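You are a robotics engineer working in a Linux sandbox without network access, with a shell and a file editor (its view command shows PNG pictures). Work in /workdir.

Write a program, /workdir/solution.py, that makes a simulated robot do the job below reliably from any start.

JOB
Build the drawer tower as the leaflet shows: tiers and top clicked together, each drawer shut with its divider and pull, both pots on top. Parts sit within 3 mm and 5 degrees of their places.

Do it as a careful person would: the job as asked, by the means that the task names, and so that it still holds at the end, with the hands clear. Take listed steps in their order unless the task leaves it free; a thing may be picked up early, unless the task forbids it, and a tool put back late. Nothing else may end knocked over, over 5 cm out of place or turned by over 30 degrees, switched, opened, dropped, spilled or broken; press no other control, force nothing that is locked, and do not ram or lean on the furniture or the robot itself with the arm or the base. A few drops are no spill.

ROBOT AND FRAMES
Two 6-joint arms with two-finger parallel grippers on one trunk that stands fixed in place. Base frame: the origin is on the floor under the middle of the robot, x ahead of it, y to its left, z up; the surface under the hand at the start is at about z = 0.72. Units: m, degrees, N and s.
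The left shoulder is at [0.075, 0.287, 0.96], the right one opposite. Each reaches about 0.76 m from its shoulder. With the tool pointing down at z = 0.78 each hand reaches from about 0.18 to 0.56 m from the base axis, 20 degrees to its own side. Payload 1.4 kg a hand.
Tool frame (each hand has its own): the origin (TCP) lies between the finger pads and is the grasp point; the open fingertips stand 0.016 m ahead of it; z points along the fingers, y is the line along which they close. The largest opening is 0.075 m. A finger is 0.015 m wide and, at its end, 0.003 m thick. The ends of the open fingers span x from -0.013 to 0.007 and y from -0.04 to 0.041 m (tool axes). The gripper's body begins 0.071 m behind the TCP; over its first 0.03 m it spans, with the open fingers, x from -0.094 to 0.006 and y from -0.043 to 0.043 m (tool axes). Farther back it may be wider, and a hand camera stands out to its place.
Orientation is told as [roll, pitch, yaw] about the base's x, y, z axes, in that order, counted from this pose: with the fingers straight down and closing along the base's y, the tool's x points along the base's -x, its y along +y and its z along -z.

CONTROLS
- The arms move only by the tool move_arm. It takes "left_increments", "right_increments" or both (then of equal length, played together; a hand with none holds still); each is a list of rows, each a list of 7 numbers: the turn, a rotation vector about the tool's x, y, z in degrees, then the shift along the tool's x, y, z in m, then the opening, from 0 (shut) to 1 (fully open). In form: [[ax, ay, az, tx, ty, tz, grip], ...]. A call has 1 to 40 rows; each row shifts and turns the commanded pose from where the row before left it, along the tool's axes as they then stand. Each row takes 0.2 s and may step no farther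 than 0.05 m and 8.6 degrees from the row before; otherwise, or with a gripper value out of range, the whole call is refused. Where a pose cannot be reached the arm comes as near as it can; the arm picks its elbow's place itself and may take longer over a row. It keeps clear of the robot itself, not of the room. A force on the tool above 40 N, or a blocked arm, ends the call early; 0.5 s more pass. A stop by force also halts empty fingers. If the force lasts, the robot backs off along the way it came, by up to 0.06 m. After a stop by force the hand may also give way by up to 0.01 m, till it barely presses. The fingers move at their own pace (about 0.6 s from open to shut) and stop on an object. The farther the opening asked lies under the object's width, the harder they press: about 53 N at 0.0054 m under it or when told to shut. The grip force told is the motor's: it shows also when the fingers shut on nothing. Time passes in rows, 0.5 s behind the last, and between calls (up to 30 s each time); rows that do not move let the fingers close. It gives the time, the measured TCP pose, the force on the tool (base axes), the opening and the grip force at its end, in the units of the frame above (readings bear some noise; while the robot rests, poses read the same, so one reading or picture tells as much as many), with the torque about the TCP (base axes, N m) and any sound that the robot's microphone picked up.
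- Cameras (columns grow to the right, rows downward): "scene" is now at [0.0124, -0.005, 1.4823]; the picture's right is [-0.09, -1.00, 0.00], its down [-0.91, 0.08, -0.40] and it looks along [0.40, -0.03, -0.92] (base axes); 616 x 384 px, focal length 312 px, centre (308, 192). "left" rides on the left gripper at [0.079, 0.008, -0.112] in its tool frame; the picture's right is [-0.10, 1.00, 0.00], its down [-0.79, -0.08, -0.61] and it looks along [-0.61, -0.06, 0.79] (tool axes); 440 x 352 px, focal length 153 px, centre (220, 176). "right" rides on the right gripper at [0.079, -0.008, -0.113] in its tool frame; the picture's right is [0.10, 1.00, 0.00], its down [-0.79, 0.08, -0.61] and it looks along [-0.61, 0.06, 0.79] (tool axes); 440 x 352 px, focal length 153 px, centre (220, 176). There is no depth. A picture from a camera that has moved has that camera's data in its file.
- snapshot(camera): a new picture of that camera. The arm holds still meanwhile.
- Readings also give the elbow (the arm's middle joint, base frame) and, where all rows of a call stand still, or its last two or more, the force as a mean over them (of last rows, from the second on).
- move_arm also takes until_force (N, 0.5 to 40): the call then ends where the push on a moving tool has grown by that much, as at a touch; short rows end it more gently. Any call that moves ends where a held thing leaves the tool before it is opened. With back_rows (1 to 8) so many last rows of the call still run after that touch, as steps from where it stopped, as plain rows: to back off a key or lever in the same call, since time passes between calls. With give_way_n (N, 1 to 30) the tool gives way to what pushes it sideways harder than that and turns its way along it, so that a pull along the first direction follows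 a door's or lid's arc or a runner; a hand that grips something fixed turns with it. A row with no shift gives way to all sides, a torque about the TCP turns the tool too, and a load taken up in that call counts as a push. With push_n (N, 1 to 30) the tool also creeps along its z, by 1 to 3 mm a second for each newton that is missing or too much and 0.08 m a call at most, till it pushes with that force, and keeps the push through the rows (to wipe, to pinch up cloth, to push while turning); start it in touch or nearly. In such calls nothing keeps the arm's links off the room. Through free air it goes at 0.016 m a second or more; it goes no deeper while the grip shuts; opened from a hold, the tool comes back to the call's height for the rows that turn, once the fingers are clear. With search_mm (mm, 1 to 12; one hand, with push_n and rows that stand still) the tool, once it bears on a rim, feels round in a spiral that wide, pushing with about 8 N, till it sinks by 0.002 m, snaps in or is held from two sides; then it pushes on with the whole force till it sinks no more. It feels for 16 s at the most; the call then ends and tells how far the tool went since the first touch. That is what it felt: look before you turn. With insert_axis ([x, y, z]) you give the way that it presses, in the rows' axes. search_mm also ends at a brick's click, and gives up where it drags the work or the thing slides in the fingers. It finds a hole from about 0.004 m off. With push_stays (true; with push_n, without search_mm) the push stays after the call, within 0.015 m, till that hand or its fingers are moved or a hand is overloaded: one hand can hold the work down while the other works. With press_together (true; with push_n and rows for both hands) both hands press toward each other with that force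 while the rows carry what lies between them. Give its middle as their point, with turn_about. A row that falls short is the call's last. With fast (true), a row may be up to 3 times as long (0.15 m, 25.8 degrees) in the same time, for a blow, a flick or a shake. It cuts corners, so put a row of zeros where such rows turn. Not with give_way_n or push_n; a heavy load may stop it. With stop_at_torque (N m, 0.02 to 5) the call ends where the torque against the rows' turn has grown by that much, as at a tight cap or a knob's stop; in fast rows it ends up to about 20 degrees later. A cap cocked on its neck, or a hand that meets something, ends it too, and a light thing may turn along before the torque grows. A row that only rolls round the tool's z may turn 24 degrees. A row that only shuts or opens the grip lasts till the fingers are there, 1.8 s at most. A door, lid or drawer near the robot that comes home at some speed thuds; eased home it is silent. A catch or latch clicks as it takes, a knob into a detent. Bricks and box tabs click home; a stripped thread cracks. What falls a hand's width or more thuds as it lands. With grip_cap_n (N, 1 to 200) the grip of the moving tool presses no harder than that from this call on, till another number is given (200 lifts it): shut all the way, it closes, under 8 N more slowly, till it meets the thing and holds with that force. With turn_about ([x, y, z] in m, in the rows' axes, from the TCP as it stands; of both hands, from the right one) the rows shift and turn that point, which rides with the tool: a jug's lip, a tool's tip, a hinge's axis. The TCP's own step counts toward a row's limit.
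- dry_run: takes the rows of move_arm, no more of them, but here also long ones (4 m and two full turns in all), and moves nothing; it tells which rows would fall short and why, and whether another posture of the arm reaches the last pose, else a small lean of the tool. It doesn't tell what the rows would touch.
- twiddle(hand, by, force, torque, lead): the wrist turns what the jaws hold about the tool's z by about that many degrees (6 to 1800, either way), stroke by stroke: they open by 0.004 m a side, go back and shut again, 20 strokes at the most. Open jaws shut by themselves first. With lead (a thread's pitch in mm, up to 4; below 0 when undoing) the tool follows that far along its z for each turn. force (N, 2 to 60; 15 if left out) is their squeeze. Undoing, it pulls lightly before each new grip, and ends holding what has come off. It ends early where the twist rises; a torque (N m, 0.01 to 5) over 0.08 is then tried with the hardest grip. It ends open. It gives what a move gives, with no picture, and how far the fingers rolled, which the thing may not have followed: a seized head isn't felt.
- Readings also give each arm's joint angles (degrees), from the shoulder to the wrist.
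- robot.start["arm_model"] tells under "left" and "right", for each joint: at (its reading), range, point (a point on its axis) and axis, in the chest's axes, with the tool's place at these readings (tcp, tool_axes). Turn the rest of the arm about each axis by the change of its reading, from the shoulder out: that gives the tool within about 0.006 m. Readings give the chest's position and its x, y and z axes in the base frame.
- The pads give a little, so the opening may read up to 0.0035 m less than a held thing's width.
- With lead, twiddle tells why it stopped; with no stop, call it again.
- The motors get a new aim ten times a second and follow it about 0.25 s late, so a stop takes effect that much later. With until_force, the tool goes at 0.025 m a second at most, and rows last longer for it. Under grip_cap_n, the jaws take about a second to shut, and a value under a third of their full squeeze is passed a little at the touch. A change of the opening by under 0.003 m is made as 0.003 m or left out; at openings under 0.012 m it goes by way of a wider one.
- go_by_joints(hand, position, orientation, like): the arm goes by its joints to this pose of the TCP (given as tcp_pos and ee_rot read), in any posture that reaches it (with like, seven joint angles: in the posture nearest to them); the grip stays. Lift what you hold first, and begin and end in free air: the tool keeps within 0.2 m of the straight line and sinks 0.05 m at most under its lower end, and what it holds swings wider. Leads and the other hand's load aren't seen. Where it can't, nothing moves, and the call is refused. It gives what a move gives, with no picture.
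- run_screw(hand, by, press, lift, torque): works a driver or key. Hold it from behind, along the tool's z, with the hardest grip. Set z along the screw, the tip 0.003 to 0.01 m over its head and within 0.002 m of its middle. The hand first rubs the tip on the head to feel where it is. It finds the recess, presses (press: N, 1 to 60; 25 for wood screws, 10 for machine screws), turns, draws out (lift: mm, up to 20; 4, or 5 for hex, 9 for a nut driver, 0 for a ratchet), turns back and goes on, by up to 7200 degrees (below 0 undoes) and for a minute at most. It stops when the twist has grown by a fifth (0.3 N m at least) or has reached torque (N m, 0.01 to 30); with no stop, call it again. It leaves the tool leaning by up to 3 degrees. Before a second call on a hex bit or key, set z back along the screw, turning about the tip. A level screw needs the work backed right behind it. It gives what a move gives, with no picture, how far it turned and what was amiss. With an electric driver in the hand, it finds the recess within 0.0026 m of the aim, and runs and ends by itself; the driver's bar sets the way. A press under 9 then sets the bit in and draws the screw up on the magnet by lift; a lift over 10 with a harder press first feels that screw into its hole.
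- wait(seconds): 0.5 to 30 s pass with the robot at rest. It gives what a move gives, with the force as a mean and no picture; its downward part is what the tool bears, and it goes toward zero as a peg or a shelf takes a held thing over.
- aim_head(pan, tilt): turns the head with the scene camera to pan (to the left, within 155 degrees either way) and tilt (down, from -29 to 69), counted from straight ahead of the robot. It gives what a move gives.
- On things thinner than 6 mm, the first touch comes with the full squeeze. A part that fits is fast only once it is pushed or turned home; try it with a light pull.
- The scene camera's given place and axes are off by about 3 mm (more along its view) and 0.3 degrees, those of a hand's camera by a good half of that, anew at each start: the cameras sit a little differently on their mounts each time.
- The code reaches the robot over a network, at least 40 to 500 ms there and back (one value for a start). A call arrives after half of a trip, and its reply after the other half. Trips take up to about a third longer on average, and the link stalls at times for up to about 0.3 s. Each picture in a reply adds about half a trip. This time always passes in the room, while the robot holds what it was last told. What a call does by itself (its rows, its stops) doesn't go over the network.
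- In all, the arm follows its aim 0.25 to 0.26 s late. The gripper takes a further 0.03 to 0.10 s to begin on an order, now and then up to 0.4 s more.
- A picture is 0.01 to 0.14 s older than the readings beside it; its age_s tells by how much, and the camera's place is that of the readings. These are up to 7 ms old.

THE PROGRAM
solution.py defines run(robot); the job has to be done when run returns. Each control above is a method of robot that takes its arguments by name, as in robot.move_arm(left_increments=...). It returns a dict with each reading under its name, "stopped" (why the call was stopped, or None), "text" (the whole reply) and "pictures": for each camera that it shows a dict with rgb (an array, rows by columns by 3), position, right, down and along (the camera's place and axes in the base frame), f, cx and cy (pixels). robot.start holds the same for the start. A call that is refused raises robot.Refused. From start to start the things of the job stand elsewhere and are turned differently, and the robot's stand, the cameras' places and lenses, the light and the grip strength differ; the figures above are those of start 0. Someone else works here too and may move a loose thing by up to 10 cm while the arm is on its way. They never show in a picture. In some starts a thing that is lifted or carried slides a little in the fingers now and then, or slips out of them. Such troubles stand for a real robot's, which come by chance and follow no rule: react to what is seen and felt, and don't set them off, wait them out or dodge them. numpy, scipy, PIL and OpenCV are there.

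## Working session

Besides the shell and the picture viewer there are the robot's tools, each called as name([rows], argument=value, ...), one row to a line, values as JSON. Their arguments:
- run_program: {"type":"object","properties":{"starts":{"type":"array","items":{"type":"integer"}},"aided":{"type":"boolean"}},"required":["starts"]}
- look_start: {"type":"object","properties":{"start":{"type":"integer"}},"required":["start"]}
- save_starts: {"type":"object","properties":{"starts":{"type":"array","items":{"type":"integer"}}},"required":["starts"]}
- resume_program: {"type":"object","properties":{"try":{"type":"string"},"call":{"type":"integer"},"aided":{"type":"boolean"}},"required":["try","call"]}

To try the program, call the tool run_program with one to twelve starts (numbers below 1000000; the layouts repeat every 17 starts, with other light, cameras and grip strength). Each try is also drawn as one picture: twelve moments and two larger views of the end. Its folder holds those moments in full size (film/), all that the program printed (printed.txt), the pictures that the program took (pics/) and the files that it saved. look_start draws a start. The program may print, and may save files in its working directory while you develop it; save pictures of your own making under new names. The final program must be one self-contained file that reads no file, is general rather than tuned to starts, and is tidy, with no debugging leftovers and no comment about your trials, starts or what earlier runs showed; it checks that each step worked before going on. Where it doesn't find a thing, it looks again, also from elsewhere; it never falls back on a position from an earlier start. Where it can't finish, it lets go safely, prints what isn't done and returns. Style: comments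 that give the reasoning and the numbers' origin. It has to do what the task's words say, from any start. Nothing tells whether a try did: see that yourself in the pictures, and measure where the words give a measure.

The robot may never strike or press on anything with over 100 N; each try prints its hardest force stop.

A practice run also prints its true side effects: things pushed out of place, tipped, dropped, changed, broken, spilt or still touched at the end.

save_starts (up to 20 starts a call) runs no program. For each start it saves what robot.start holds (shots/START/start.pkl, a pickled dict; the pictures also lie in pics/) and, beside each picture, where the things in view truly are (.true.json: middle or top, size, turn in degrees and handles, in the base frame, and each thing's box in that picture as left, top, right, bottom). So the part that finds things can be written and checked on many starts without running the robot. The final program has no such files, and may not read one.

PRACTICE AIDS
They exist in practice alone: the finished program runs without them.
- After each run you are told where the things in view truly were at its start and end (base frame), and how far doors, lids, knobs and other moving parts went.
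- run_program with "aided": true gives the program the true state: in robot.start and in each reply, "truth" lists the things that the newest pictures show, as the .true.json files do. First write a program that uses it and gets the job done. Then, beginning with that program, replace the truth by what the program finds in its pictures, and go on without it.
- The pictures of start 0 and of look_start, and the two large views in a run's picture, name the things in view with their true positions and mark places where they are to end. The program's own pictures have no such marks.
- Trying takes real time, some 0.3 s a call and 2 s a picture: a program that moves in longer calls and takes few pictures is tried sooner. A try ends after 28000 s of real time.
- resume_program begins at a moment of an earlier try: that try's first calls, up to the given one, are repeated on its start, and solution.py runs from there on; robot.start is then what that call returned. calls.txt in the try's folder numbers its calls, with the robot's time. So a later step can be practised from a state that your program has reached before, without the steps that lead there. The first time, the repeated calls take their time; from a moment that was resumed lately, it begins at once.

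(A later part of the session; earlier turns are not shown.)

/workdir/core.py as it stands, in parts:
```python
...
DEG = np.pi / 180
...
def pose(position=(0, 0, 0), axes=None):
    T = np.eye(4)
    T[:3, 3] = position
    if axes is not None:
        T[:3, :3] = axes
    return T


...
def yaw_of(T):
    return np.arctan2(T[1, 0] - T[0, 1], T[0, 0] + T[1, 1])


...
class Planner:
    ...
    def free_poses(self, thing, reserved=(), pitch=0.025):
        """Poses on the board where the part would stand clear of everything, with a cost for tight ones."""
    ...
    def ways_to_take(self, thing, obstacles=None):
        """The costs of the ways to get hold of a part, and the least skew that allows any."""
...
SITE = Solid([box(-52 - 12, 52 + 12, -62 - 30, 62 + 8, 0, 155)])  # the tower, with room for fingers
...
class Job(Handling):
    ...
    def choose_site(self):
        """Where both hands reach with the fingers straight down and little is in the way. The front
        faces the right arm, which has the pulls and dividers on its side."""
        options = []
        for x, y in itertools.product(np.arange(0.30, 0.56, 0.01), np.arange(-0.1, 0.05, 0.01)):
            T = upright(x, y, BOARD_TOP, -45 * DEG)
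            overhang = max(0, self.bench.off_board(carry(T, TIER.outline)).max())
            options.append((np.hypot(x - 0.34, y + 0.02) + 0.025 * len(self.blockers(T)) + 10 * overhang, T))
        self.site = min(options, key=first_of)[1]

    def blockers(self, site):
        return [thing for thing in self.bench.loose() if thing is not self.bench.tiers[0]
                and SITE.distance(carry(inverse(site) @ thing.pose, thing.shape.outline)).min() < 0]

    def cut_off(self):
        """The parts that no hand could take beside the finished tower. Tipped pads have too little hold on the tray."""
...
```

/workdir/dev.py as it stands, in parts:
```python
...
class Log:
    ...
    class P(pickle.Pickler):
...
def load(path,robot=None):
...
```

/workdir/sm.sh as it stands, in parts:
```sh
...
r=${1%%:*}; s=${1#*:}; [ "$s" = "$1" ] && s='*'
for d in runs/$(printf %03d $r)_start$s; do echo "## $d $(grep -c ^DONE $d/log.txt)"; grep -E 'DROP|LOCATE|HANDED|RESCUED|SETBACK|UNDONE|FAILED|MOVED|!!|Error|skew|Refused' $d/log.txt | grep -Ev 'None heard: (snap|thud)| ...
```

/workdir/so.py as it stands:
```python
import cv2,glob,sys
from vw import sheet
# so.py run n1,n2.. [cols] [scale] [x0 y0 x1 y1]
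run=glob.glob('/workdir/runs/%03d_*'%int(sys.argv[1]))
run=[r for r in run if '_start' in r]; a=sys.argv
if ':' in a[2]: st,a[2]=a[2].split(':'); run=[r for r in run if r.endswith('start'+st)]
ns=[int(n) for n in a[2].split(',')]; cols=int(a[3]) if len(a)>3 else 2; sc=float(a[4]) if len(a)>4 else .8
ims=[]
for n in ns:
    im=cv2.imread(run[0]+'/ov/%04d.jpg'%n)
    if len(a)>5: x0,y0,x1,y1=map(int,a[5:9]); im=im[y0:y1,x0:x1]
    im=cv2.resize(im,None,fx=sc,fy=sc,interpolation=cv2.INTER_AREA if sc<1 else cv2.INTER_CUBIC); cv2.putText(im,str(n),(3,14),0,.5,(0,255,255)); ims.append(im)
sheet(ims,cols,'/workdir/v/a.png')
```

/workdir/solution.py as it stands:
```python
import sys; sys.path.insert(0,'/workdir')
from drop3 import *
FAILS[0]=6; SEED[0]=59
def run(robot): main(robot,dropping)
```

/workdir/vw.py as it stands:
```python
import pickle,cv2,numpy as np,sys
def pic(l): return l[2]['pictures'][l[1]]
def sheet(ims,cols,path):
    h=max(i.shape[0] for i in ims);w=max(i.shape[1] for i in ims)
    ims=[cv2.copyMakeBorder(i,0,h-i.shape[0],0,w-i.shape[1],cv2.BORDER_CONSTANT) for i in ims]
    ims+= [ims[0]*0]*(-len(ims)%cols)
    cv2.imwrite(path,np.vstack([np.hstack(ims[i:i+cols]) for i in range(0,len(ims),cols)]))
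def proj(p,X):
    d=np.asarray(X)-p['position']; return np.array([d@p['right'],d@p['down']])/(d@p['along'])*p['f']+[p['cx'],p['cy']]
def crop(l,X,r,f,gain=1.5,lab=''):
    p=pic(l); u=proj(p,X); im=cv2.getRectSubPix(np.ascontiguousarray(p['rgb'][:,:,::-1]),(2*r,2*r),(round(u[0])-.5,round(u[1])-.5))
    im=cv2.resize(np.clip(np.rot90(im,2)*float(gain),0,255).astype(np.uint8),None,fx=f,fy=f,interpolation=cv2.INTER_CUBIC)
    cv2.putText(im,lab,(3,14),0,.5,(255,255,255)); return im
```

```bash
cd /workdir; tail -22 runs/059_start16/log.txt | cut -c1-170; for s in 0 2 4 7 9 11 13; do echo "## $s"; grep -E '^DROP|LOCATE|SETBACK|Error|!!' runs/059_start$s/log.txt | grep -Ev 'None heard|has slipped' | sed -E "s/_tier| tier//g; s/top.tray/TRAY/; s/  */ /g; s/'//g; s/\[advance, /[/; s/views [0-9] found //; s/ n=[0-9]+$//; s/fallen (True|False) //" | awk '{k=$1 $3 $4 $5 $6 $7; if (k==p && $1=="SETBACK") next; p=k; print}' | cut -c1-95; done
```

```text
SETBACK n=68 there is no way to grasp the top tray ['advance', 'set_base', 'clear_away', 'fetch']
== checkpoint b68 call 68 t=143 real 245
Setback: there is no way to grasp the top tray
 MOVED n=71 head [('pull', np.float64(0.04))]
 survey n=72 1 wanted; not met: []
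  look 74 0.1s drawer:137/1.00/0.99 top_tray:119/0.93/0.95 purple_tier:44/0.82/0.88
SETBACK n=74 there is no way to grasp the top tray ['advance', 'set_base', 'clear_away', 'fetch']
== checkpoint b74 call 74 t=156 real 261
Setback: there is no way to grasp the top tray
SETBACK n=77 there is no way to grasp the top tray ['advance', 'set_base', 'clear_away', 'fetch']
== checkpoint b77 call 77 t=164 real 277
Setback: there is no way to grasp the top tray
SETBACK n=78 there is no way to grasp the top tray ['advance', 'set_base', 'clear_away', 'fetch']
== checkpoint b78 call 78 t=164 real 285
Setback: there is no way to grasp the top tray
SETBACK n=79 there is no way to grasp the top tray ['advance', 'set_base', 'clear_away', 'fetch']
== checkpoint b79 call 79 t=164 real 291
Setback: there is no way to grasp the top tray
SETBACK n=80 there is no way to grasp the top tray ['advance', 'set_base', 'clear_away', 'fetch']
== checkpoint b80 call 80 t=164 real 297
Setback: there is no way to grasp the top tray
UNDONE ['the purple tier is not built in', 'the pink tier is not built in', 'the teal tier is not built in', 'the top tray is not built in', 'the drawer is not built in',
## 0
DROP drawer row 2 of 16 at [ 0.304 -0.174 0.812]
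 LOCATE n=99 drawer True tilt 0 true tilt 0 z 17 err [-5. -1. 0.]
DROP pink row 19 of 30 at [0.46 0.082 0.87 ]
 LOCATE n=201 pink True tilt 31 true tilt 31 z 62 err [-3. -2. -1.]
DROP drawer row 18 of 28 at [0.331 0.083 0.843]
 LOCATE n=265 drawer True tilt 0 true tilt 0 z 17 err [-3. -1. 0.]
DROP teal row 2 of 10 at [0.47 0.067 0.84 ]
 LOCATE n=370 teal True tilt 0 true tilt 0 z 25 err [-4. -1. 0.]
DROP drawer row 12 of 20 at [0.398 0.149 0.885]
 LOCATE n=437 drawer True tilt 30 true tilt 31 z 37 err [-3. -2. 0.]
DROP TRAY row 5 of 10 at [ 0.433 -0.12 0.899]
 LOCATE n=539 TRAY True tilt 0 true tilt 0 z 10 err [-6. -3. 0.]
DROP TRAY row 8 of 11 at [0.415 0.01 0.896]
 LOCATE n=562 TRAY True tilt 179 true tilt 180 z 10 err [-5. -3. 2.]
SETBACK n=562 there is no way to grasp the TRAY [rescue, fetch]
## 2
DROP drawer row 14 of 22 at [0.428 0.032 0.831]
 LOCATE n=108 drawer True tilt 23 true tilt 24 z 45 err [-3. -1. -0.]
DROP pink row 14 of 16 at [0.333 0.034 0.802]
 LOCATE n=230 pink True tilt 43 true tilt 44 z 54 err [-3. -1. -0.]
DROP drawer row 6 of 28 at [ 0.362 -0.31 0.842]
 LOCATE n=302 drawer True tilt 12 true tilt 13 z 30 err [-4. -1. 1.]
SETBACK n=310 the drawer is not in its place [rescue, fetch, take, inspect]
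 LOCATE n=321 drawer True tilt 0 true tilt 0 z 17 err [-3. -1. 0.]
DROP teal row 6 of 21 at [0.484 0.094 0.842]
 LOCATE n=408 teal True tilt 0 true tilt 0 z 25 err [-3. -2. 0.]
DROP drawer row 16 of 23 at [0.442 0.141 0.889]
 LOCATE n=474 drawer True tilt 17 true tilt 18 z 35 err [-3. -1. 0.]
DROP TRAY row 2 of 10 at [ 0.525 -0.141 0.898]
 LOCATE n=596 TRAY True tilt 0 true tilt 0 z 10 err [-3. -2. 0.]
DROP TRAY row 6 of 10 at [ 0.451 -0.016 0.898]
 LOCATE n=620 TRAY True tilt 0 true tilt 0 z 10 err [-2. -1. 0.]
DROP TRAY row 13 of 14 at [ 0.284 -0.046 0.891]
 LOCATE n=655 TRAY False tilt 0 true tilt 0 z -716 err [ 11. 131. 762.]
 LOCATE n=670 TRAY False tilt 0 true tilt 0 z -716 err [ 5. 112. 726.]
 LOCATE n=676 TRAY False tilt 0 true tilt 0 z -716 err [-39. 68. 726.]
SETBACK n=676 no TRAY is to be found [nearest]
 LOCATE n=695 TRAY False tilt 0 true tilt 0 z -716 err [ 12. 131. 761.]
 LOCATE n=710 TRAY False tilt 0 true tilt 0 z -716 err [ 9. 108. 726.]
 LOCATE n=716 TRAY False tilt 0 true tilt 0 z -716 err [-43. 76. 726.]
SETBACK n=716 no TRAY is to be found [nearest]
 LOCATE n=735 TRAY False tilt 0 true tilt 0 z -716 err [ 11. 131. 761.]
 LOCATE n=750 TRAY True tilt 138 true tilt 0 z -716 err [ 19. 75. 782.]
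SETBACK n=750 there is no way to grasp the TRAY [rescue, fetch]
## 4
DROP drawer row 8 of 14 at [0.412 0.082 0.825]
 LOCATE n=101 drawer True tilt 20 true tilt 20 z 31 err [-3. 0. 0.]
DROP pink row 29 of 34 at [0.323 0.06 0.809]
 LOCATE n=229 pink True tilt 11 true tilt 11 z 70 err [-2. 0. 0.]
DROP drawer row 5 of 13 at [ 0.428 -0.208 0.85 ]
 LOCATE n=302 drawer True tilt 8 true tilt 9 z 28 err [-2. 0. 2.]
DROP teal row 11 of 14 at [ 0.41 -0.022 0.845]
 LOCATE n=416 teal True tilt 51 true tilt 51 z 64 err [-2. 1. -0.]
DROP drawer row 15 of 18 at [0.432 0.056 0.889]
 LOCATE n=482 drawer True tilt 0 true tilt 0 z 17 err [-1. 1. 0.]
DROP TRAY row 7 of 12 at [0.362 0.018 0.899]
 LOCATE n=601 TRAY True tilt 72 true tilt 72 z 62 err [-2. -0. 1.]
 LOCATE n=626 TRAY True tilt 0 true tilt 0 z 10 err [-3. -0. 0.]
DROP TRAY row 21 of 25 at [ 0.395 -0.036 0.896]
 LOCATE n=651 TRAY True tilt 6 true tilt 7 z 147 err [-2. 1. 1.]
DROP TRAY row 6 of 17 at [0.421 0.114 0.902]
 LOCATE n=693 TRAY True tilt 0 true tilt 0 z 10 err [-3. -0. 0.]
DROP TRAY row 3 of 27 at [0.405 0.217 0.895]
 LOCATE n=735 TRAY True tilt 0 true tilt 0 z 10 err [-2. -0. 0.]
DROP TRAY row 16 of 27 at [0.4 0.036 0.899]
 LOCATE n=760 TRAY True tilt 179 true tilt 180 z 10 err [-3. 0. 3.]
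SETBACK n=760 there is no way to grasp the TRAY [rescue, fetch]
## 7
DROP drawer row 8 of 13 at [0.37 0.08 0.809]
 LOCATE n=89 drawer True tilt 25 true tilt 26 z 41 err [-4. 0. 2.]
DROP pink row 2 of 27 at [0.445 0.422 0.896]
 LOCATE n=194 pink True tilt 0 true tilt 0 z 25 err [-4. -1. 0.]
DROP drawer row 17 of 18 at [0.408 0.011 0.841]
SETBACK n=229 the arm was stopped on its way [build_in, look_from_aside, travel_to, travel, go]
DROP teal row 3 of 17 at [0.459 0.139 0.867]
 LOCATE n=319 teal True tilt 0 true tilt 0 z 25 err [-3. -1. 0.]
SETBACK n=352 there is no free way [build_in, look_from_aside, travel_to, travel, go]
DROP drawer row 2 of 15 at [0.211 0.404 0.856]
 LOCATE n=367 drawer True tilt 0 true tilt 0 z 17 err [-2. 1. 0.]
DROP TRAY row 5 of 37 at [ 0.45 -0.117 0.915]
 LOCATE n=492 TRAY True tilt 0 true tilt 0 z 10 err [-4. -1. 0.]
DROP TRAY row 16 of 29 at [ 0.418 -0.003 0.922]
 LOCATE n=519 TRAY True tilt 179 true tilt 180 z 10 err [-4. -1. 2.]
SETBACK n=519 there is no way to grasp the TRAY [rescue, fetch]
## 9
DROP drawer row 4 of 13 at [0.429 0.132 0.822]
 LOCATE n=86 drawer True tilt 28 true tilt 28 z 43 err [-2. -1. -1.]
DROP pink row 4 of 17 at [0.563 0.216 0.811]
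 LOCATE n=193 pink True tilt 0 true tilt 0 z 25 err [-3. 0. 0.]
DROP drawer row 14 of 15 at [0.431 0.009 0.845]
 LOCATE n=245 drawer True tilt 89 true tilt 90 z 42 err [-2. 0. 1.]
 LOCATE n=268 drawer True tilt 0 true tilt 0 z 17 err [-3. 1. 0.]
DROP teal row 2 of 23 at [0.515 0.19 0.867]
 LOCATE n=359 teal True tilt 0 true tilt 0 z 25 err [-3. 0. 0.]
DROP drawer row 5 of 15 at [0.452 0.307 0.879]
 LOCATE n=422 drawer True tilt 0 true tilt 0 z 17 err [-3. 0. 0.]
DROP TRAY row 7 of 12 at [ 0.472 -0.026 0.901]
 LOCATE n=512 TRAY True tilt 0 true tilt 0 z 10 err [-3. 1. 0.]
DROP TRAY row 5 of 13 at [ 0.429 -0.06 0.916]
 LOCATE n=540 TRAY True tilt 0 true tilt 0 z 10 err [-3. 1. 0.]
DROP TRAY row 8 of 10 at [0.313 0.013 0.891]
 LOCATE n=570 TRAY False tilt 0 true tilt 0 z 10 err [-57. 8. 123.]
 LOCATE n=576 TRAY False tilt 0 true tilt 0 z 10 err [-60. 20. 0.]
 LOCATE n=586 TRAY False tilt 0 true tilt 0 z 10 err [-80. -26. 95.]
 LOCATE n=592 TRAY False tilt 0 true tilt 0 z 10 err [-57. -50. 120.]
 LOCATE n=600 TRAY False tilt 0 true tilt 0 z 10 err [-36. 23. 123.]
 LOCATE n=606 TRAY False tilt 0 true tilt 0 z 10 err [-52. 52. 0.]
 LOCATE n=620 TRAY False tilt 0 true tilt 0 z 10 err [ 45. -14. 120.]
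 LOCATE n=626 TRAY False tilt 0 true tilt 0 z 10 err [ 61. -15. 87.]
 LOCATE n=634 TRAY False tilt 0 true tilt 0 z 10 err [ 28. 39. 100.]
 LOCATE n=640 TRAY False tilt 0 true tilt 0 z 10 err [-1. 68. 89.]
 LOCATE n=649 TRAY False tilt 0 true tilt 0 z 10 err [-20. -12. 0.]
 LOCATE n=655 TRAY False tilt 0 true tilt 0 z 10 err [-32. 48. 0.]
SETBACK n=655 no TRAY is to be found [nearest]
 LOCATE n=671 TRAY False tilt 0 true tilt 0 z 10 err [-60. 5. 123.]
 LOCATE n=677 TRAY False tilt 0 true tilt 0 z 10 err [-64. 16. 0.]
 LOCATE n=687 TRAY False tilt 0 true tilt 0 z 10 err [-81. -25. 100.]
 LOCATE n=693 TRAY False tilt 0 true tilt 0 z 10 err [-58. -53. 120.]
 LOCATE n=701 TRAY False tilt 0 true tilt 0 z 10 err [-32. 24. 120.]
 LOCATE n=707 TRAY False tilt 0 true tilt 0 z 10 err [-52. 48. 0.]
 LOCATE n=721 TRAY False tilt 0 true tilt 0 z 10 err [ 55. -21. 122.]
 LOCATE n=727 TRAY False tilt 0 true tilt 0 z 10 err [-2. 8. 89.]
 LOCATE n=735 TRAY False tilt 0 true tilt 0 z 10 err [26. 42. 98.]
 LOCATE n=741 TRAY False tilt 0 true tilt 0 z 10 err [30. 1. 89.]
 LOCATE n=750 TRAY False tilt 0 true tilt 0 z 10 err [-23. -9. 0.]
 LOCATE n=756 TRAY False tilt 0 true tilt 0 z 10 err [-35. 51. 0.]
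SETBACK n=756 no TRAY is to be found [nearest]
 LOCATE n=772 TRAY False tilt 0 true tilt 0 z 10 err [-66. 5. 123.]
 LOCATE n=778 TRAY False tilt 0 true tilt 0 z 10 err [-71. 15. 0.]
 LOCATE n=788 TRAY False tilt 0 true tilt 0 z 10 err [-67. -40. 109.]
 LOCATE n=794 TRAY False tilt 0 true tilt 0 z 10 err [-90. -18. 119.]
 LOCATE n=802 TRAY False tilt 0 true tilt 0 z 10 err [-32. 30. 120.]
 LOCATE n=808 TRAY False tilt 0 true tilt 0 z 10 err [-63. 39. 0.]
 LOCATE n=822 TRAY False tilt 0 true tilt 0 z 10 err [ 53. -18. 118.]
 LOCATE n=828 TRAY True tilt 17 true tilt 0 z 10 err [ 5. 1. -2.]
SETBACK n=833 the TRAY is not in its place [rescue, fetch, take, inspect]
## 11
DROP drawer row 5 of 13 at [0.441 0.126 0.823]
 LOCATE n=101 drawer True tilt 41 true tilt 41 z 41 err [ 4. -3. 0.]
DROP pink row 18 of 25 at [ 0.422 -0.052 0.972]
 LOCATE n=204 pink True tilt 28 true tilt 29 z 58 err [ 3. -4. 0.]
DROP drawer row 20 of 28 at [ 0.437 -0.045 0.867]
 LOCATE n=271 drawer True tilt 17 true tilt 16 z 35 err [ 3. -3. 1.]
DROP teal row 8 of 10 at [ 0.416 -0.048 0.845]
 LOCATE n=378 teal True tilt 67 true tilt 68 z 67 err [ 4. -3. -1.]
DROP drawer row 12 of 16 at [0.455 0.08 0.891]
 LOCATE n=444 drawer True tilt 0 true tilt 0 z 17 err [ 4. -3. 0.]
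DROP TRAY row 14 of 28 at [ 0.362 -0.049 0.9 ]
 LOCATE n=531 TRAY True tilt 6 true tilt 6 z 146 err [ 2. -3. 1.]
DROP TRAY row 8 of 12 at [ 0.43 -0.101 0.89 ]
 LOCATE n=571 TRAY True tilt 0 true tilt 0 z 10 err [ 2. -4. 0.]
DROP TRAY row 5 of 11 at [ 0.361 -0.094 0.899]
 LOCATE n=595 TRAY True tilt 0 true tilt 0 z 10 err [ 2. -4. 0.]
DROP TRAY row 5 of 8 at [ 0.319 -0.061 0.886]
 LOCATE n=620 TRAY True tilt 179 true tilt 180 z 10 err [ 2. -4. 3.]
SETBACK n=620 there is no way to grasp the TRAY [rescue, fetch]
## 13
DROP drawer row 8 of 18 at [0.355 0.1 0.814]
 LOCATE n=97 drawer True tilt 23 true tilt 23 z 39 err [-5. 1. 1.]
DROP pink row 5 of 33 at [0.446 0.301 0.808]
 LOCATE n=218 pink True tilt 20 true tilt 20 z 42 err [-6. 1. 0.]
DROP drawer row 5 of 22 at [0.349 0.251 0.847]
 LOCATE n=300 drawer True tilt 0 true tilt 0 z 17 err [-5. 1. 0.]
DROP teal row 12 of 16 at [ 0.402 -0.056 0.846]
SETBACK n=380 the arm was stopped on its way [build_in, look_from_aside, travel_to, travel, go]
DROP drawer row 12 of 26 at [ 0.391 -0.204 0.906]
 LOCATE n=433 drawer True tilt 56 true tilt 57 z 45 err [-4. -0. 1.]
 LOCATE n=457 drawer True tilt 0 true tilt 0 z 17 err [-4. -1. 0.]
SETBACK n=556 the tower is not in its place [build_in, look_from_aside]
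DROP TRAY row 4 of 10 at [ 0.5 -0.116 0.877]
 LOCATE n=606 TRAY True tilt 0 true tilt 0 z 10 err [-3. 0. 0.]
DROP TRAY row 3 of 11 at [ 0.517 -0.157 0.898]
 LOCATE n=630 TRAY True tilt 0 true tilt 0 z 10 err [-5. 1. 0.]
DROP TRAY row 2 of 11 at [ 0.532 -0.19 0.899]
 LOCATE n=652 TRAY True tilt 0 true tilt 0 z 10 err [-5. 0. 0.]
DROP TRAY row 8 of 9 at [0.416 0.005 0.891]
 LOCATE n=673 TRAY True tilt 63 true tilt 64 z 60 err [-5. 1. 1.]
 LOCATE n=697 TRAY True tilt 0 true tilt 0 z 10 err [-5. 0. 0.]
DROP TRAY row 10 of 13 at [ 0.395 -0.063 0.897]
 LOCATE n=721 TRAY True tilt 76 true tilt 76 z 53 err [-5. -0. 1.]
 LOCATE n=746 TRAY True tilt 0 true tilt 0 z 10 err [-5. 0. 0.]
SETBACK n=852 a drawer would not shut [shut]
```

```bash
cd /workdir && grep -v '^  look' runs/059_start16/log.txt | cut -c1-150 | head -14; cat > e3.py <<'E'
from dev import *
j=load('/workdir/runs/059_start16/ck_b80.pkl'); b=j.bench; t=b.tray; P=j.planner
print('site',j.site[:3,3],'tray',t.pose[:3,3],yaw_of(t.pose)/DEG,'blockers',[x.name for x in j.blockers(j.site)],'cut',[x.name for x in j.cut_off()])
w,s=P.ways_to_take(t); print([(a.side,i,round(c,1)) for (a,i),c in w.items()],s)
print('with site',P.ways_to_take(t,[*b.fixed,(SITE,j.site,None)]))
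poses,costs=P.free_poses(t,[(SITE,j.site,None)]); print(len(poses),np.unique(poses[:,:2,3].round(2),axis=0))
E
python3 e3.py; python3 so.py 59 16:68 1 1.5
```

```text
 survey n=3 15 wanted; not met: ['drawer', 'pull']
 survey n=18 2 wanted; not met: ['drawer', 'pull']
 survey n=20 2 wanted; not met: ['drawer']
 survey n=22 1 wanted; not met: ['drawer']
 survey n=24 1 wanted; not met: []
== checkpoint stock call 24 t=84 real 151
 grasp drawer right  [-8. 58. 31.] x [1. 0. 0.] w 2.0 n=37
 put_down drawer [ 0.307 -0.304]
 grasp pen_cup right  [ 0.  0. 52.] x [-0.4 -0.9  0. ] w 42.1 n=57
 put_down pen_cup [ 0.432 -0.304]
SETBACK n=68 there is no way to grasp the top tray ['advance', 'set_base', 'clear_away', 'fetch']
== checkpoint b68 call 68 t=143 real 245
Setback: there is no way to grasp the top tray
 MOVED n=71 head [('pull', np.float64(0.04))]
site [ 0.33  -0.02   0.726] tray [ 0.495 -0.034  0.726] -74.34720169719299 blockers [] cut ['top tray', 'pull']
[('left', 1, np.float64(1.2)), ('left', 3, np.float64(1.5)), ('left', 5, np.float64(0.3)), ('left', 7, np.float64(0.5)), ('left', 11, np.float64(1.3)), ('left', 13, np.float64(1.5)), ('right', 8, np.float64(0.2)), ('right', 9, np.float64(0.4)), ('right', 10, np.float64(0.2)), ('right', 11, np.float64(0.7)), ('right', 12, np.float64(0.4)), ('right', 13, np.float64(1.0))] [0. 0.]
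with site ({}, array([0., 0.]))
0 []
```

```bash
cd /workdir && awk '/DROP drawer row 12 of 26/,/STEP top_tray/' runs/059_start13/log.txt | cut -c1-200 | grep -v checkpoint | head -70
```

```text
DROP drawer row 12 of 26 at [ 0.391 -0.204  0.906] n=420
SETBACK n=422 the drawer has slipped out ['advance', 'build_in', 'look_from_aside', 'travel_to', 'travel', 'go', 'check_grip']
Setback: the drawer has slipped out
 survey n=427 0 wanted; not met: []
  look 429 0.1s teal_tier:32/0.94/0.95 top_tray:158/0.93/0.95
  look 431 0.1s top_tray:154/0.95/0.94
  look 433 0.1s top_tray:103/1.00/0.96 purple_tier:7/1.00/1.00
 LOCATE n=433 drawer views 4 found True fallen True tilt 56 true tilt 57 z 45 err [-4. -0.  1.]
  look 437 0.1s top_tray:130/0.96/0.95 drawer:82/1.00/1.00
 grasp drawer right  [-25. -58.  18.] x [ 0.2  1.  -0. ] w 33.8 n=439
 put_down drawer [ 0.275 -0.402]
  look 444 0.0s drawer:69/0.96/0.96
  look 447 0.0s drawer:69/0.97/0.97
 survey n=451 0 wanted; not met: []
  look 453 0.2s teal_tier:102/0.95/0.96 pink_tier:107/0.97/0.97 purple_tier:113/0.88/0.89
  look 455 0.0s 
  look 457 0.1s top_tray:157/0.96/0.93 teal_tier:1/1.00/1.00
 LOCATE n=457 drawer views 4 found True fallen False tilt 0 true tilt 0 z 17 err [-4. -1.  0.]
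 RESCUED drawer
STEP drawer [ 0.261 -0.404] n=458
  look 462 0.1s teal_tier:128/0.97/0.98 pink_tier:113/0.98/0.96 purple_tier:114/0.89/0.91
 grasp drawer right  [-22. -58.  31.] x [-1.  0.  0.] w 2.1 n=467
  look 470 0.1s drawer:109/0.97/0.98 teal_tier:148/0.97/0.95 pink_tier:55/0.93/0.93 purple_tier:41/1.00/1.00
  look 473 0.1s drawer:109/1.00/0.99 teal_tier:64/0.94/0.97 pink_tier:49/0.94/0.94 purple_tier:47/0.96/0.96
  look 476 0.2s drawer:52/0.98/0.98 teal_tier:157/0.98/0.98 pink_tier:61/1.00/1.00 purple_tier:56/0.98/0.98
 insert drawer 1 OK [-0.3 -0.2  1.2 -0.9 -0.1  0.2] true [-0.6 -0.7  0.8  0. ] tilt 1
  look 479 0.2s top_tray:20/1.00/0.93 teal_tier:145/0.99/0.99 pink_tier:52/0.98/0.98 purple_tier:51/0.98/0.98 drawer:57/1.00/0.96
 built drawer [-0.1 -0.3 -0.   0.   0.   0. ] true [-0.6 -0.7  0.8  0. ] tilt 0
STEP pull [ 0.357 -0.333] n=480
  look 484 0.1s top_tray:114/0.91/0.95 pull:117/0.96/0.90
 grasp pull right  [ 4.  0. 21.] x [ 1.   0.  -0.3] w 23.4 n=486
  look 489 0.1s pull:72/1.00/0.95 teal_tier:173/0.99/0.99 drawer:81/1.00/0.98 pink_tier:68/1.00/1.00 purple_tier:66/1.00/1.00
  look 492 0.1s pull:71/0.93/0.91 teal_tier:167/0.95/0.96 drawer:71/1.00/0.98 pink_tier:63/0.98/0.93 purple_tier:46/1.00/1.00
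  look 497 0.2s pull:57/0.91/0.86 teal_tier:169/0.99/0.99 drawer:75/1.00/0.99 pink_tier:68/1.00/1.00 purple_tier:68/1.00/1.00
 insert pull 1 OK [-1.1  0.7 -0.6 -0.1 -0.   0.3] true [-0.4  0.4 -0.8  0. ] tilt 0
  look 500 0.2s teal_tier:177/0.98/0.98 drawer:82/1.00/0.99 pink_tier:68/1.00/1.00 purple_tier:66/1.00/1.00 pull:102/0.97/0.89
 built pull [-0.   0.2 -0.3  2.3 -0.  -0.6] true [-0.4  0.4 -0.8  0. ] tilt 3
STEP divider [ 0.519 -0.37 ] n=501
  look 503 0.1s top_tray:23/1.00/0.96
  look 507 0.1s top_tray:27/0.78/0.82 drawer:11/0.91/0.92 teal_tier:11/0.91/0.94 divider:104/1.00/0.91
 grasp divider right  [-8.  0. 33.] x [-1.  0.  0.] w 1.8 n=512
  look 515 0.3s divider:55/0.87/0.89 teal_tier:171/0.94/0.96 drawer:80/1.00/0.98 pink_tier:58/0.98/0.98 purple_tier:41/1.00/1.00 JUMP divider [-2.8  0.4 -1.1 -1.   5.3  0.2]
  look 518 0.2s divider:55/0.87/0.90 teal_tier:162/0.99/0.98 drawer:70/1.00/0.99 pink_tier:63/0.95/0.95 purple_tier:49/0.98/0.98
  look 524 0.4s divider:39/0.95/0.94 teal_tier:158/0.99/0.99 drawer:59/0.97/0.98 pink_tier:67/0.99/0.99 purple_tier:65/0.98/0.98
 insert divider 1 FAILED [ 4.4  1.1 19.   0.6  0.6 -0.2] true [-0.1  0.  18.5  0. ] tilt 6
  look 527 0.8s divider:34/1.00/0.93 purple_tier:63/1.00/1.00 LOST:teal_tier LOST:drawer LOST:pink_tier
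  look 530 0.5s top_tray:30/1.00/0.98 divider:34/1.00/0.97 teal_tier:166/0.98/0.98 drawer:61/1.00/0.96 pink_tier:68/0.99/0.99 purple_tier:67/1.00/1.00
  look 533 0.2s divider:30/1.00/0.94 teal_tier:160/0.97/0.97 drawer:55/1.00/0.98 pink_tier:67/0.99/0.99 purple_tier:67/0.99/0.99
 insert divider -1 FAILED [ 5.   0.8 23.8 -0.  -1.3 -0. ] true [-0.9  0.7 23.5  0. ] tilt 10
  look 536 0.2s top_tray:20/1.00/0.96 divider:36/0.94/0.86 teal_tier:175/0.99/0.99 drawer:83/0.99/0.99 pink_tier:65/1.00/1.00 purple_tier:63/0.97/0.97
  look 539 0.2s divider:34/0.94/0.94 teal_tier:162/0.98/0.98 drawer:68/0.99/0.99 pink_tier:65/0.98/0.98 purple_tier:62/0.98/0.98
  look 542 0.3s teal_tier:160/0.97/0.97 drawer:55/1.00/0.96 pink_tier:67/1.00/1.00 purple_tier:65/0.98/0.98 LOST:divider
 insert divider 2 FAILED [ 4.5  1.1 21.7  0.3  0.4 -0.2] true [-0.9  0.7 21.5  0. ] tilt 9
  look 545 0.9s top_tray:18/1.00/0.95 divider:33/0.91/0.86 purple_tier:65/1.00/1.00 LOST:teal_tier LOST:drawer LOST:pink_tier
  look 548 0.4s top_tray:27/0.78/0.81 divider:33/0.94/0.89 pink_tier:69/0.94/0.94 purple_tier:67/0.97/0.97 LOST:teal_tier LOST:drawer
  look 553 0.4s teal_tier:160/0.96/0.97 drawer:55/0.85/0.81 pink_tier:67/1.00/1.00 purple_tier:67/1.00/1.00 LOST:divider
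 insert divider -2 FAILED [ 5.4  0.9 23.1  0.2 -1.5 -0. ] true [-1.5 -0.1 21.5  0. ] tilt 11
  look 556 1.0s top_tray:20/1.00/1.00 divider:34/0.88/0.85 LOST:teal_tier LOST:drawer LOST:pink_tier LOST:purple_tier
SETBACK n=556 the tower is not in its place ['advance', 'build_in', 'look_from_aside']
Setback: the tower is not in its place
!! [558 t=903 move_arm] None heard: thud
STEP divider [ 0.26  -0.426] n=560
  look 562 0.5s divider:55/0.73/0.80 teal_tier:176/0.99/0.99 pink_tier:64/0.97/0.97 purple_tier:55/1.00/1.00 LOST:drawer
  look 565 0.5s divider:60/0.87/0.86 teal_tier:164/0.99/0.97 pink_tier:68/1.00/1.00 LOST:drawer LOST:purple_tier JUMP divider [ 2.5 -0.1  1.1  0.1 -4.5  0.3]
  look 570 0.4s teal_tier:154/0.99/0.99 pink_tier:67/0.97/0.97 purple_tier:65/0.91/0.91 LOST:divider LOST:drawer
 insert divider 1 FAILED [-0.7  4.4 -1.2  0.1 -0.2 -0. ] true ?
  look 573 0.2s divider:60/0.88/0.91 teal_tier:175/0.99/0.99 pink_tier:55/0.98/0.98 purple_tier:50/1.00/1.00 LOST:drawer
  look 576 0.2s divider:60/0.77/0.81 teal_tier:160/1.00/0.98 pink_tier:50/0.96/0.96 purple_tier:48/1.00/1.00 LOST:drawer
  look 579 0.4s teal_tier:153/1.00/0.99 pink_tier:66/0.92/0.92 purple_tier:64/0.97/0.97 LOST:divider LOST:drawer
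 insert divider -1 OK [ 0.   3.8  0.3  0.3 -0.2 -0. ] true ?
```

```bash
cd /workdir; ls; wc -l src/*.py; cat build.py; cat mk.sh; cat md.sh; cat sm.sh
```

```text
__pycache__
a1.py
a2.py
bel.py
build.py
c1.pkl
c1.py
c2.py
cl.py
core.py
core_old.py
dev.py
drop.py
drop2.py
drop3.py
dv.py
dv_old.py
e1.py
e2.py
e3.py
ed.py
fp.py
full.py
g1.pkl
g1.py
g2.py
g3.py
geo.py
kin.py
lay.py
ld.py
lg.sh
lk.py
ls.sh
md.sh
mk.sh
mt.py
pics
r1.py
r1_38_226.pkl
r1_38_228.pkl
r1_38_229.pkl
r1_38_230.pkl
r1_38_232.pkl
r1_38_233.pkl
r2.py
r3.py
r4.py
r5.py
r6.py
r7.py
r8.py
raw.py
rp.py
rt.py
runs
sc.py
sd.py
shots
sm.sh
so.py
sol_042.py
sol_057.py
solution.py
src
src_040
src_041
src_046
src_052
src_056
start0
t1.py
t10.py
t11.py
t12.py
t13.py
t14.py
t15.py
t16.py
t17.py
t18.py
t19.py
t2.py
t20.py
t21.py
t22.py
t23.py
t24.out
t24.py
t25.py
t26.py
t27.py
t28.py
t29.pkl
t29.py
t3.py
t30.py
t31.py
t32.py
t4.py
t5.py
t6.py
t7.py
t8.py
t8_0.pkl
t8_1.pkl
t9.py
v
vw.py
x1.py
x2.py
xl.py
   121 src/10_geometry.py
   141 src/20_shapes.py
   121 src/25_belief.py
   334 src/30_vision.py
   274 src/40_arm.py
   289 src/50_bench.py
   423 src/60_planner.py
   328 src/70_handling.py
   440 src/80_job.py
  2471 total
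import glob,sys
src=''.join(open(f).read() for f in sorted(glob.glob('/workdir/src/*.py'))).rstrip()+'\n'
open('/workdir/core.py','w').write(src)
if 'final' in sys.argv: open('/workdir/solution.py','w').write(src)
#!/bin/bash
# mk.sh [RUN:start ck [fails]] : dev solution.py, from the start or from a checkpoint (prints try and call)
cd /workdir; python3 build.py
if [ -n "$1" ]; then r=${1%%:*}; s=${1#*:}; d=runs/$(printf %03d $r)_start$s; ck="'/workdir/$d/ck_$2.pkl'"; grep "checkpoint $2 " $d/log.txt; else ck=None; fi
cat > solution.py <<F
import sys; sys.path.insert(0,'/workdir')
from dev import *
import drop2; drop2.P=dict.fromkeys(drop2.P,0)
FAILS[0]=${3:-4}
def run(robot): main(robot,whole,$ck)
F
#!/bin/bash
# md.sh seed : dev solution.py that drops things
cd /workdir; python3 build.py
cat > solution.py <<F
import sys; sys.path.insert(0,'/workdir')
from drop2 import *
FAILS[0]=${2:-5}; SEED[0]=$1; $3
def run(robot): main(robot,dropping)
F
#!/bin/bash
# sm.sh RUN[:start] : the unusual lines of each log
r=${1%%:*}; s=${1#*:}; [ "$s" = "$1" ] && s='*'
for d in runs/$(printf %03d $r)_start$s; do echo "## $d $(grep -c ^DONE $d/log.txt)"; grep -E 'DROP|LOCATE|HANDED|RESCUED|SETBACK|UNDONE|FAILED|MOVED|!!|Error|skew|Refused' $d/log.txt | grep -Ev 'None heard: (snap|thud)|has slipped' | sed -E "s/_tier//g; s/  */ /g; s/'//g; s/\[advance, /[/; s/^UNDONE.*/UNDONE/" | awk '{k=$1 $2 $3; if ($1=="SETBACK") k=$3 $4 $5 $6 $7; if (k==p) n++; else n=0; p=k; if (n<'${3:-2}') print; else if (n=='${3:-2}') print " ..."}' | cut -c1-${2:-130} | head -${4:-16}; done
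```

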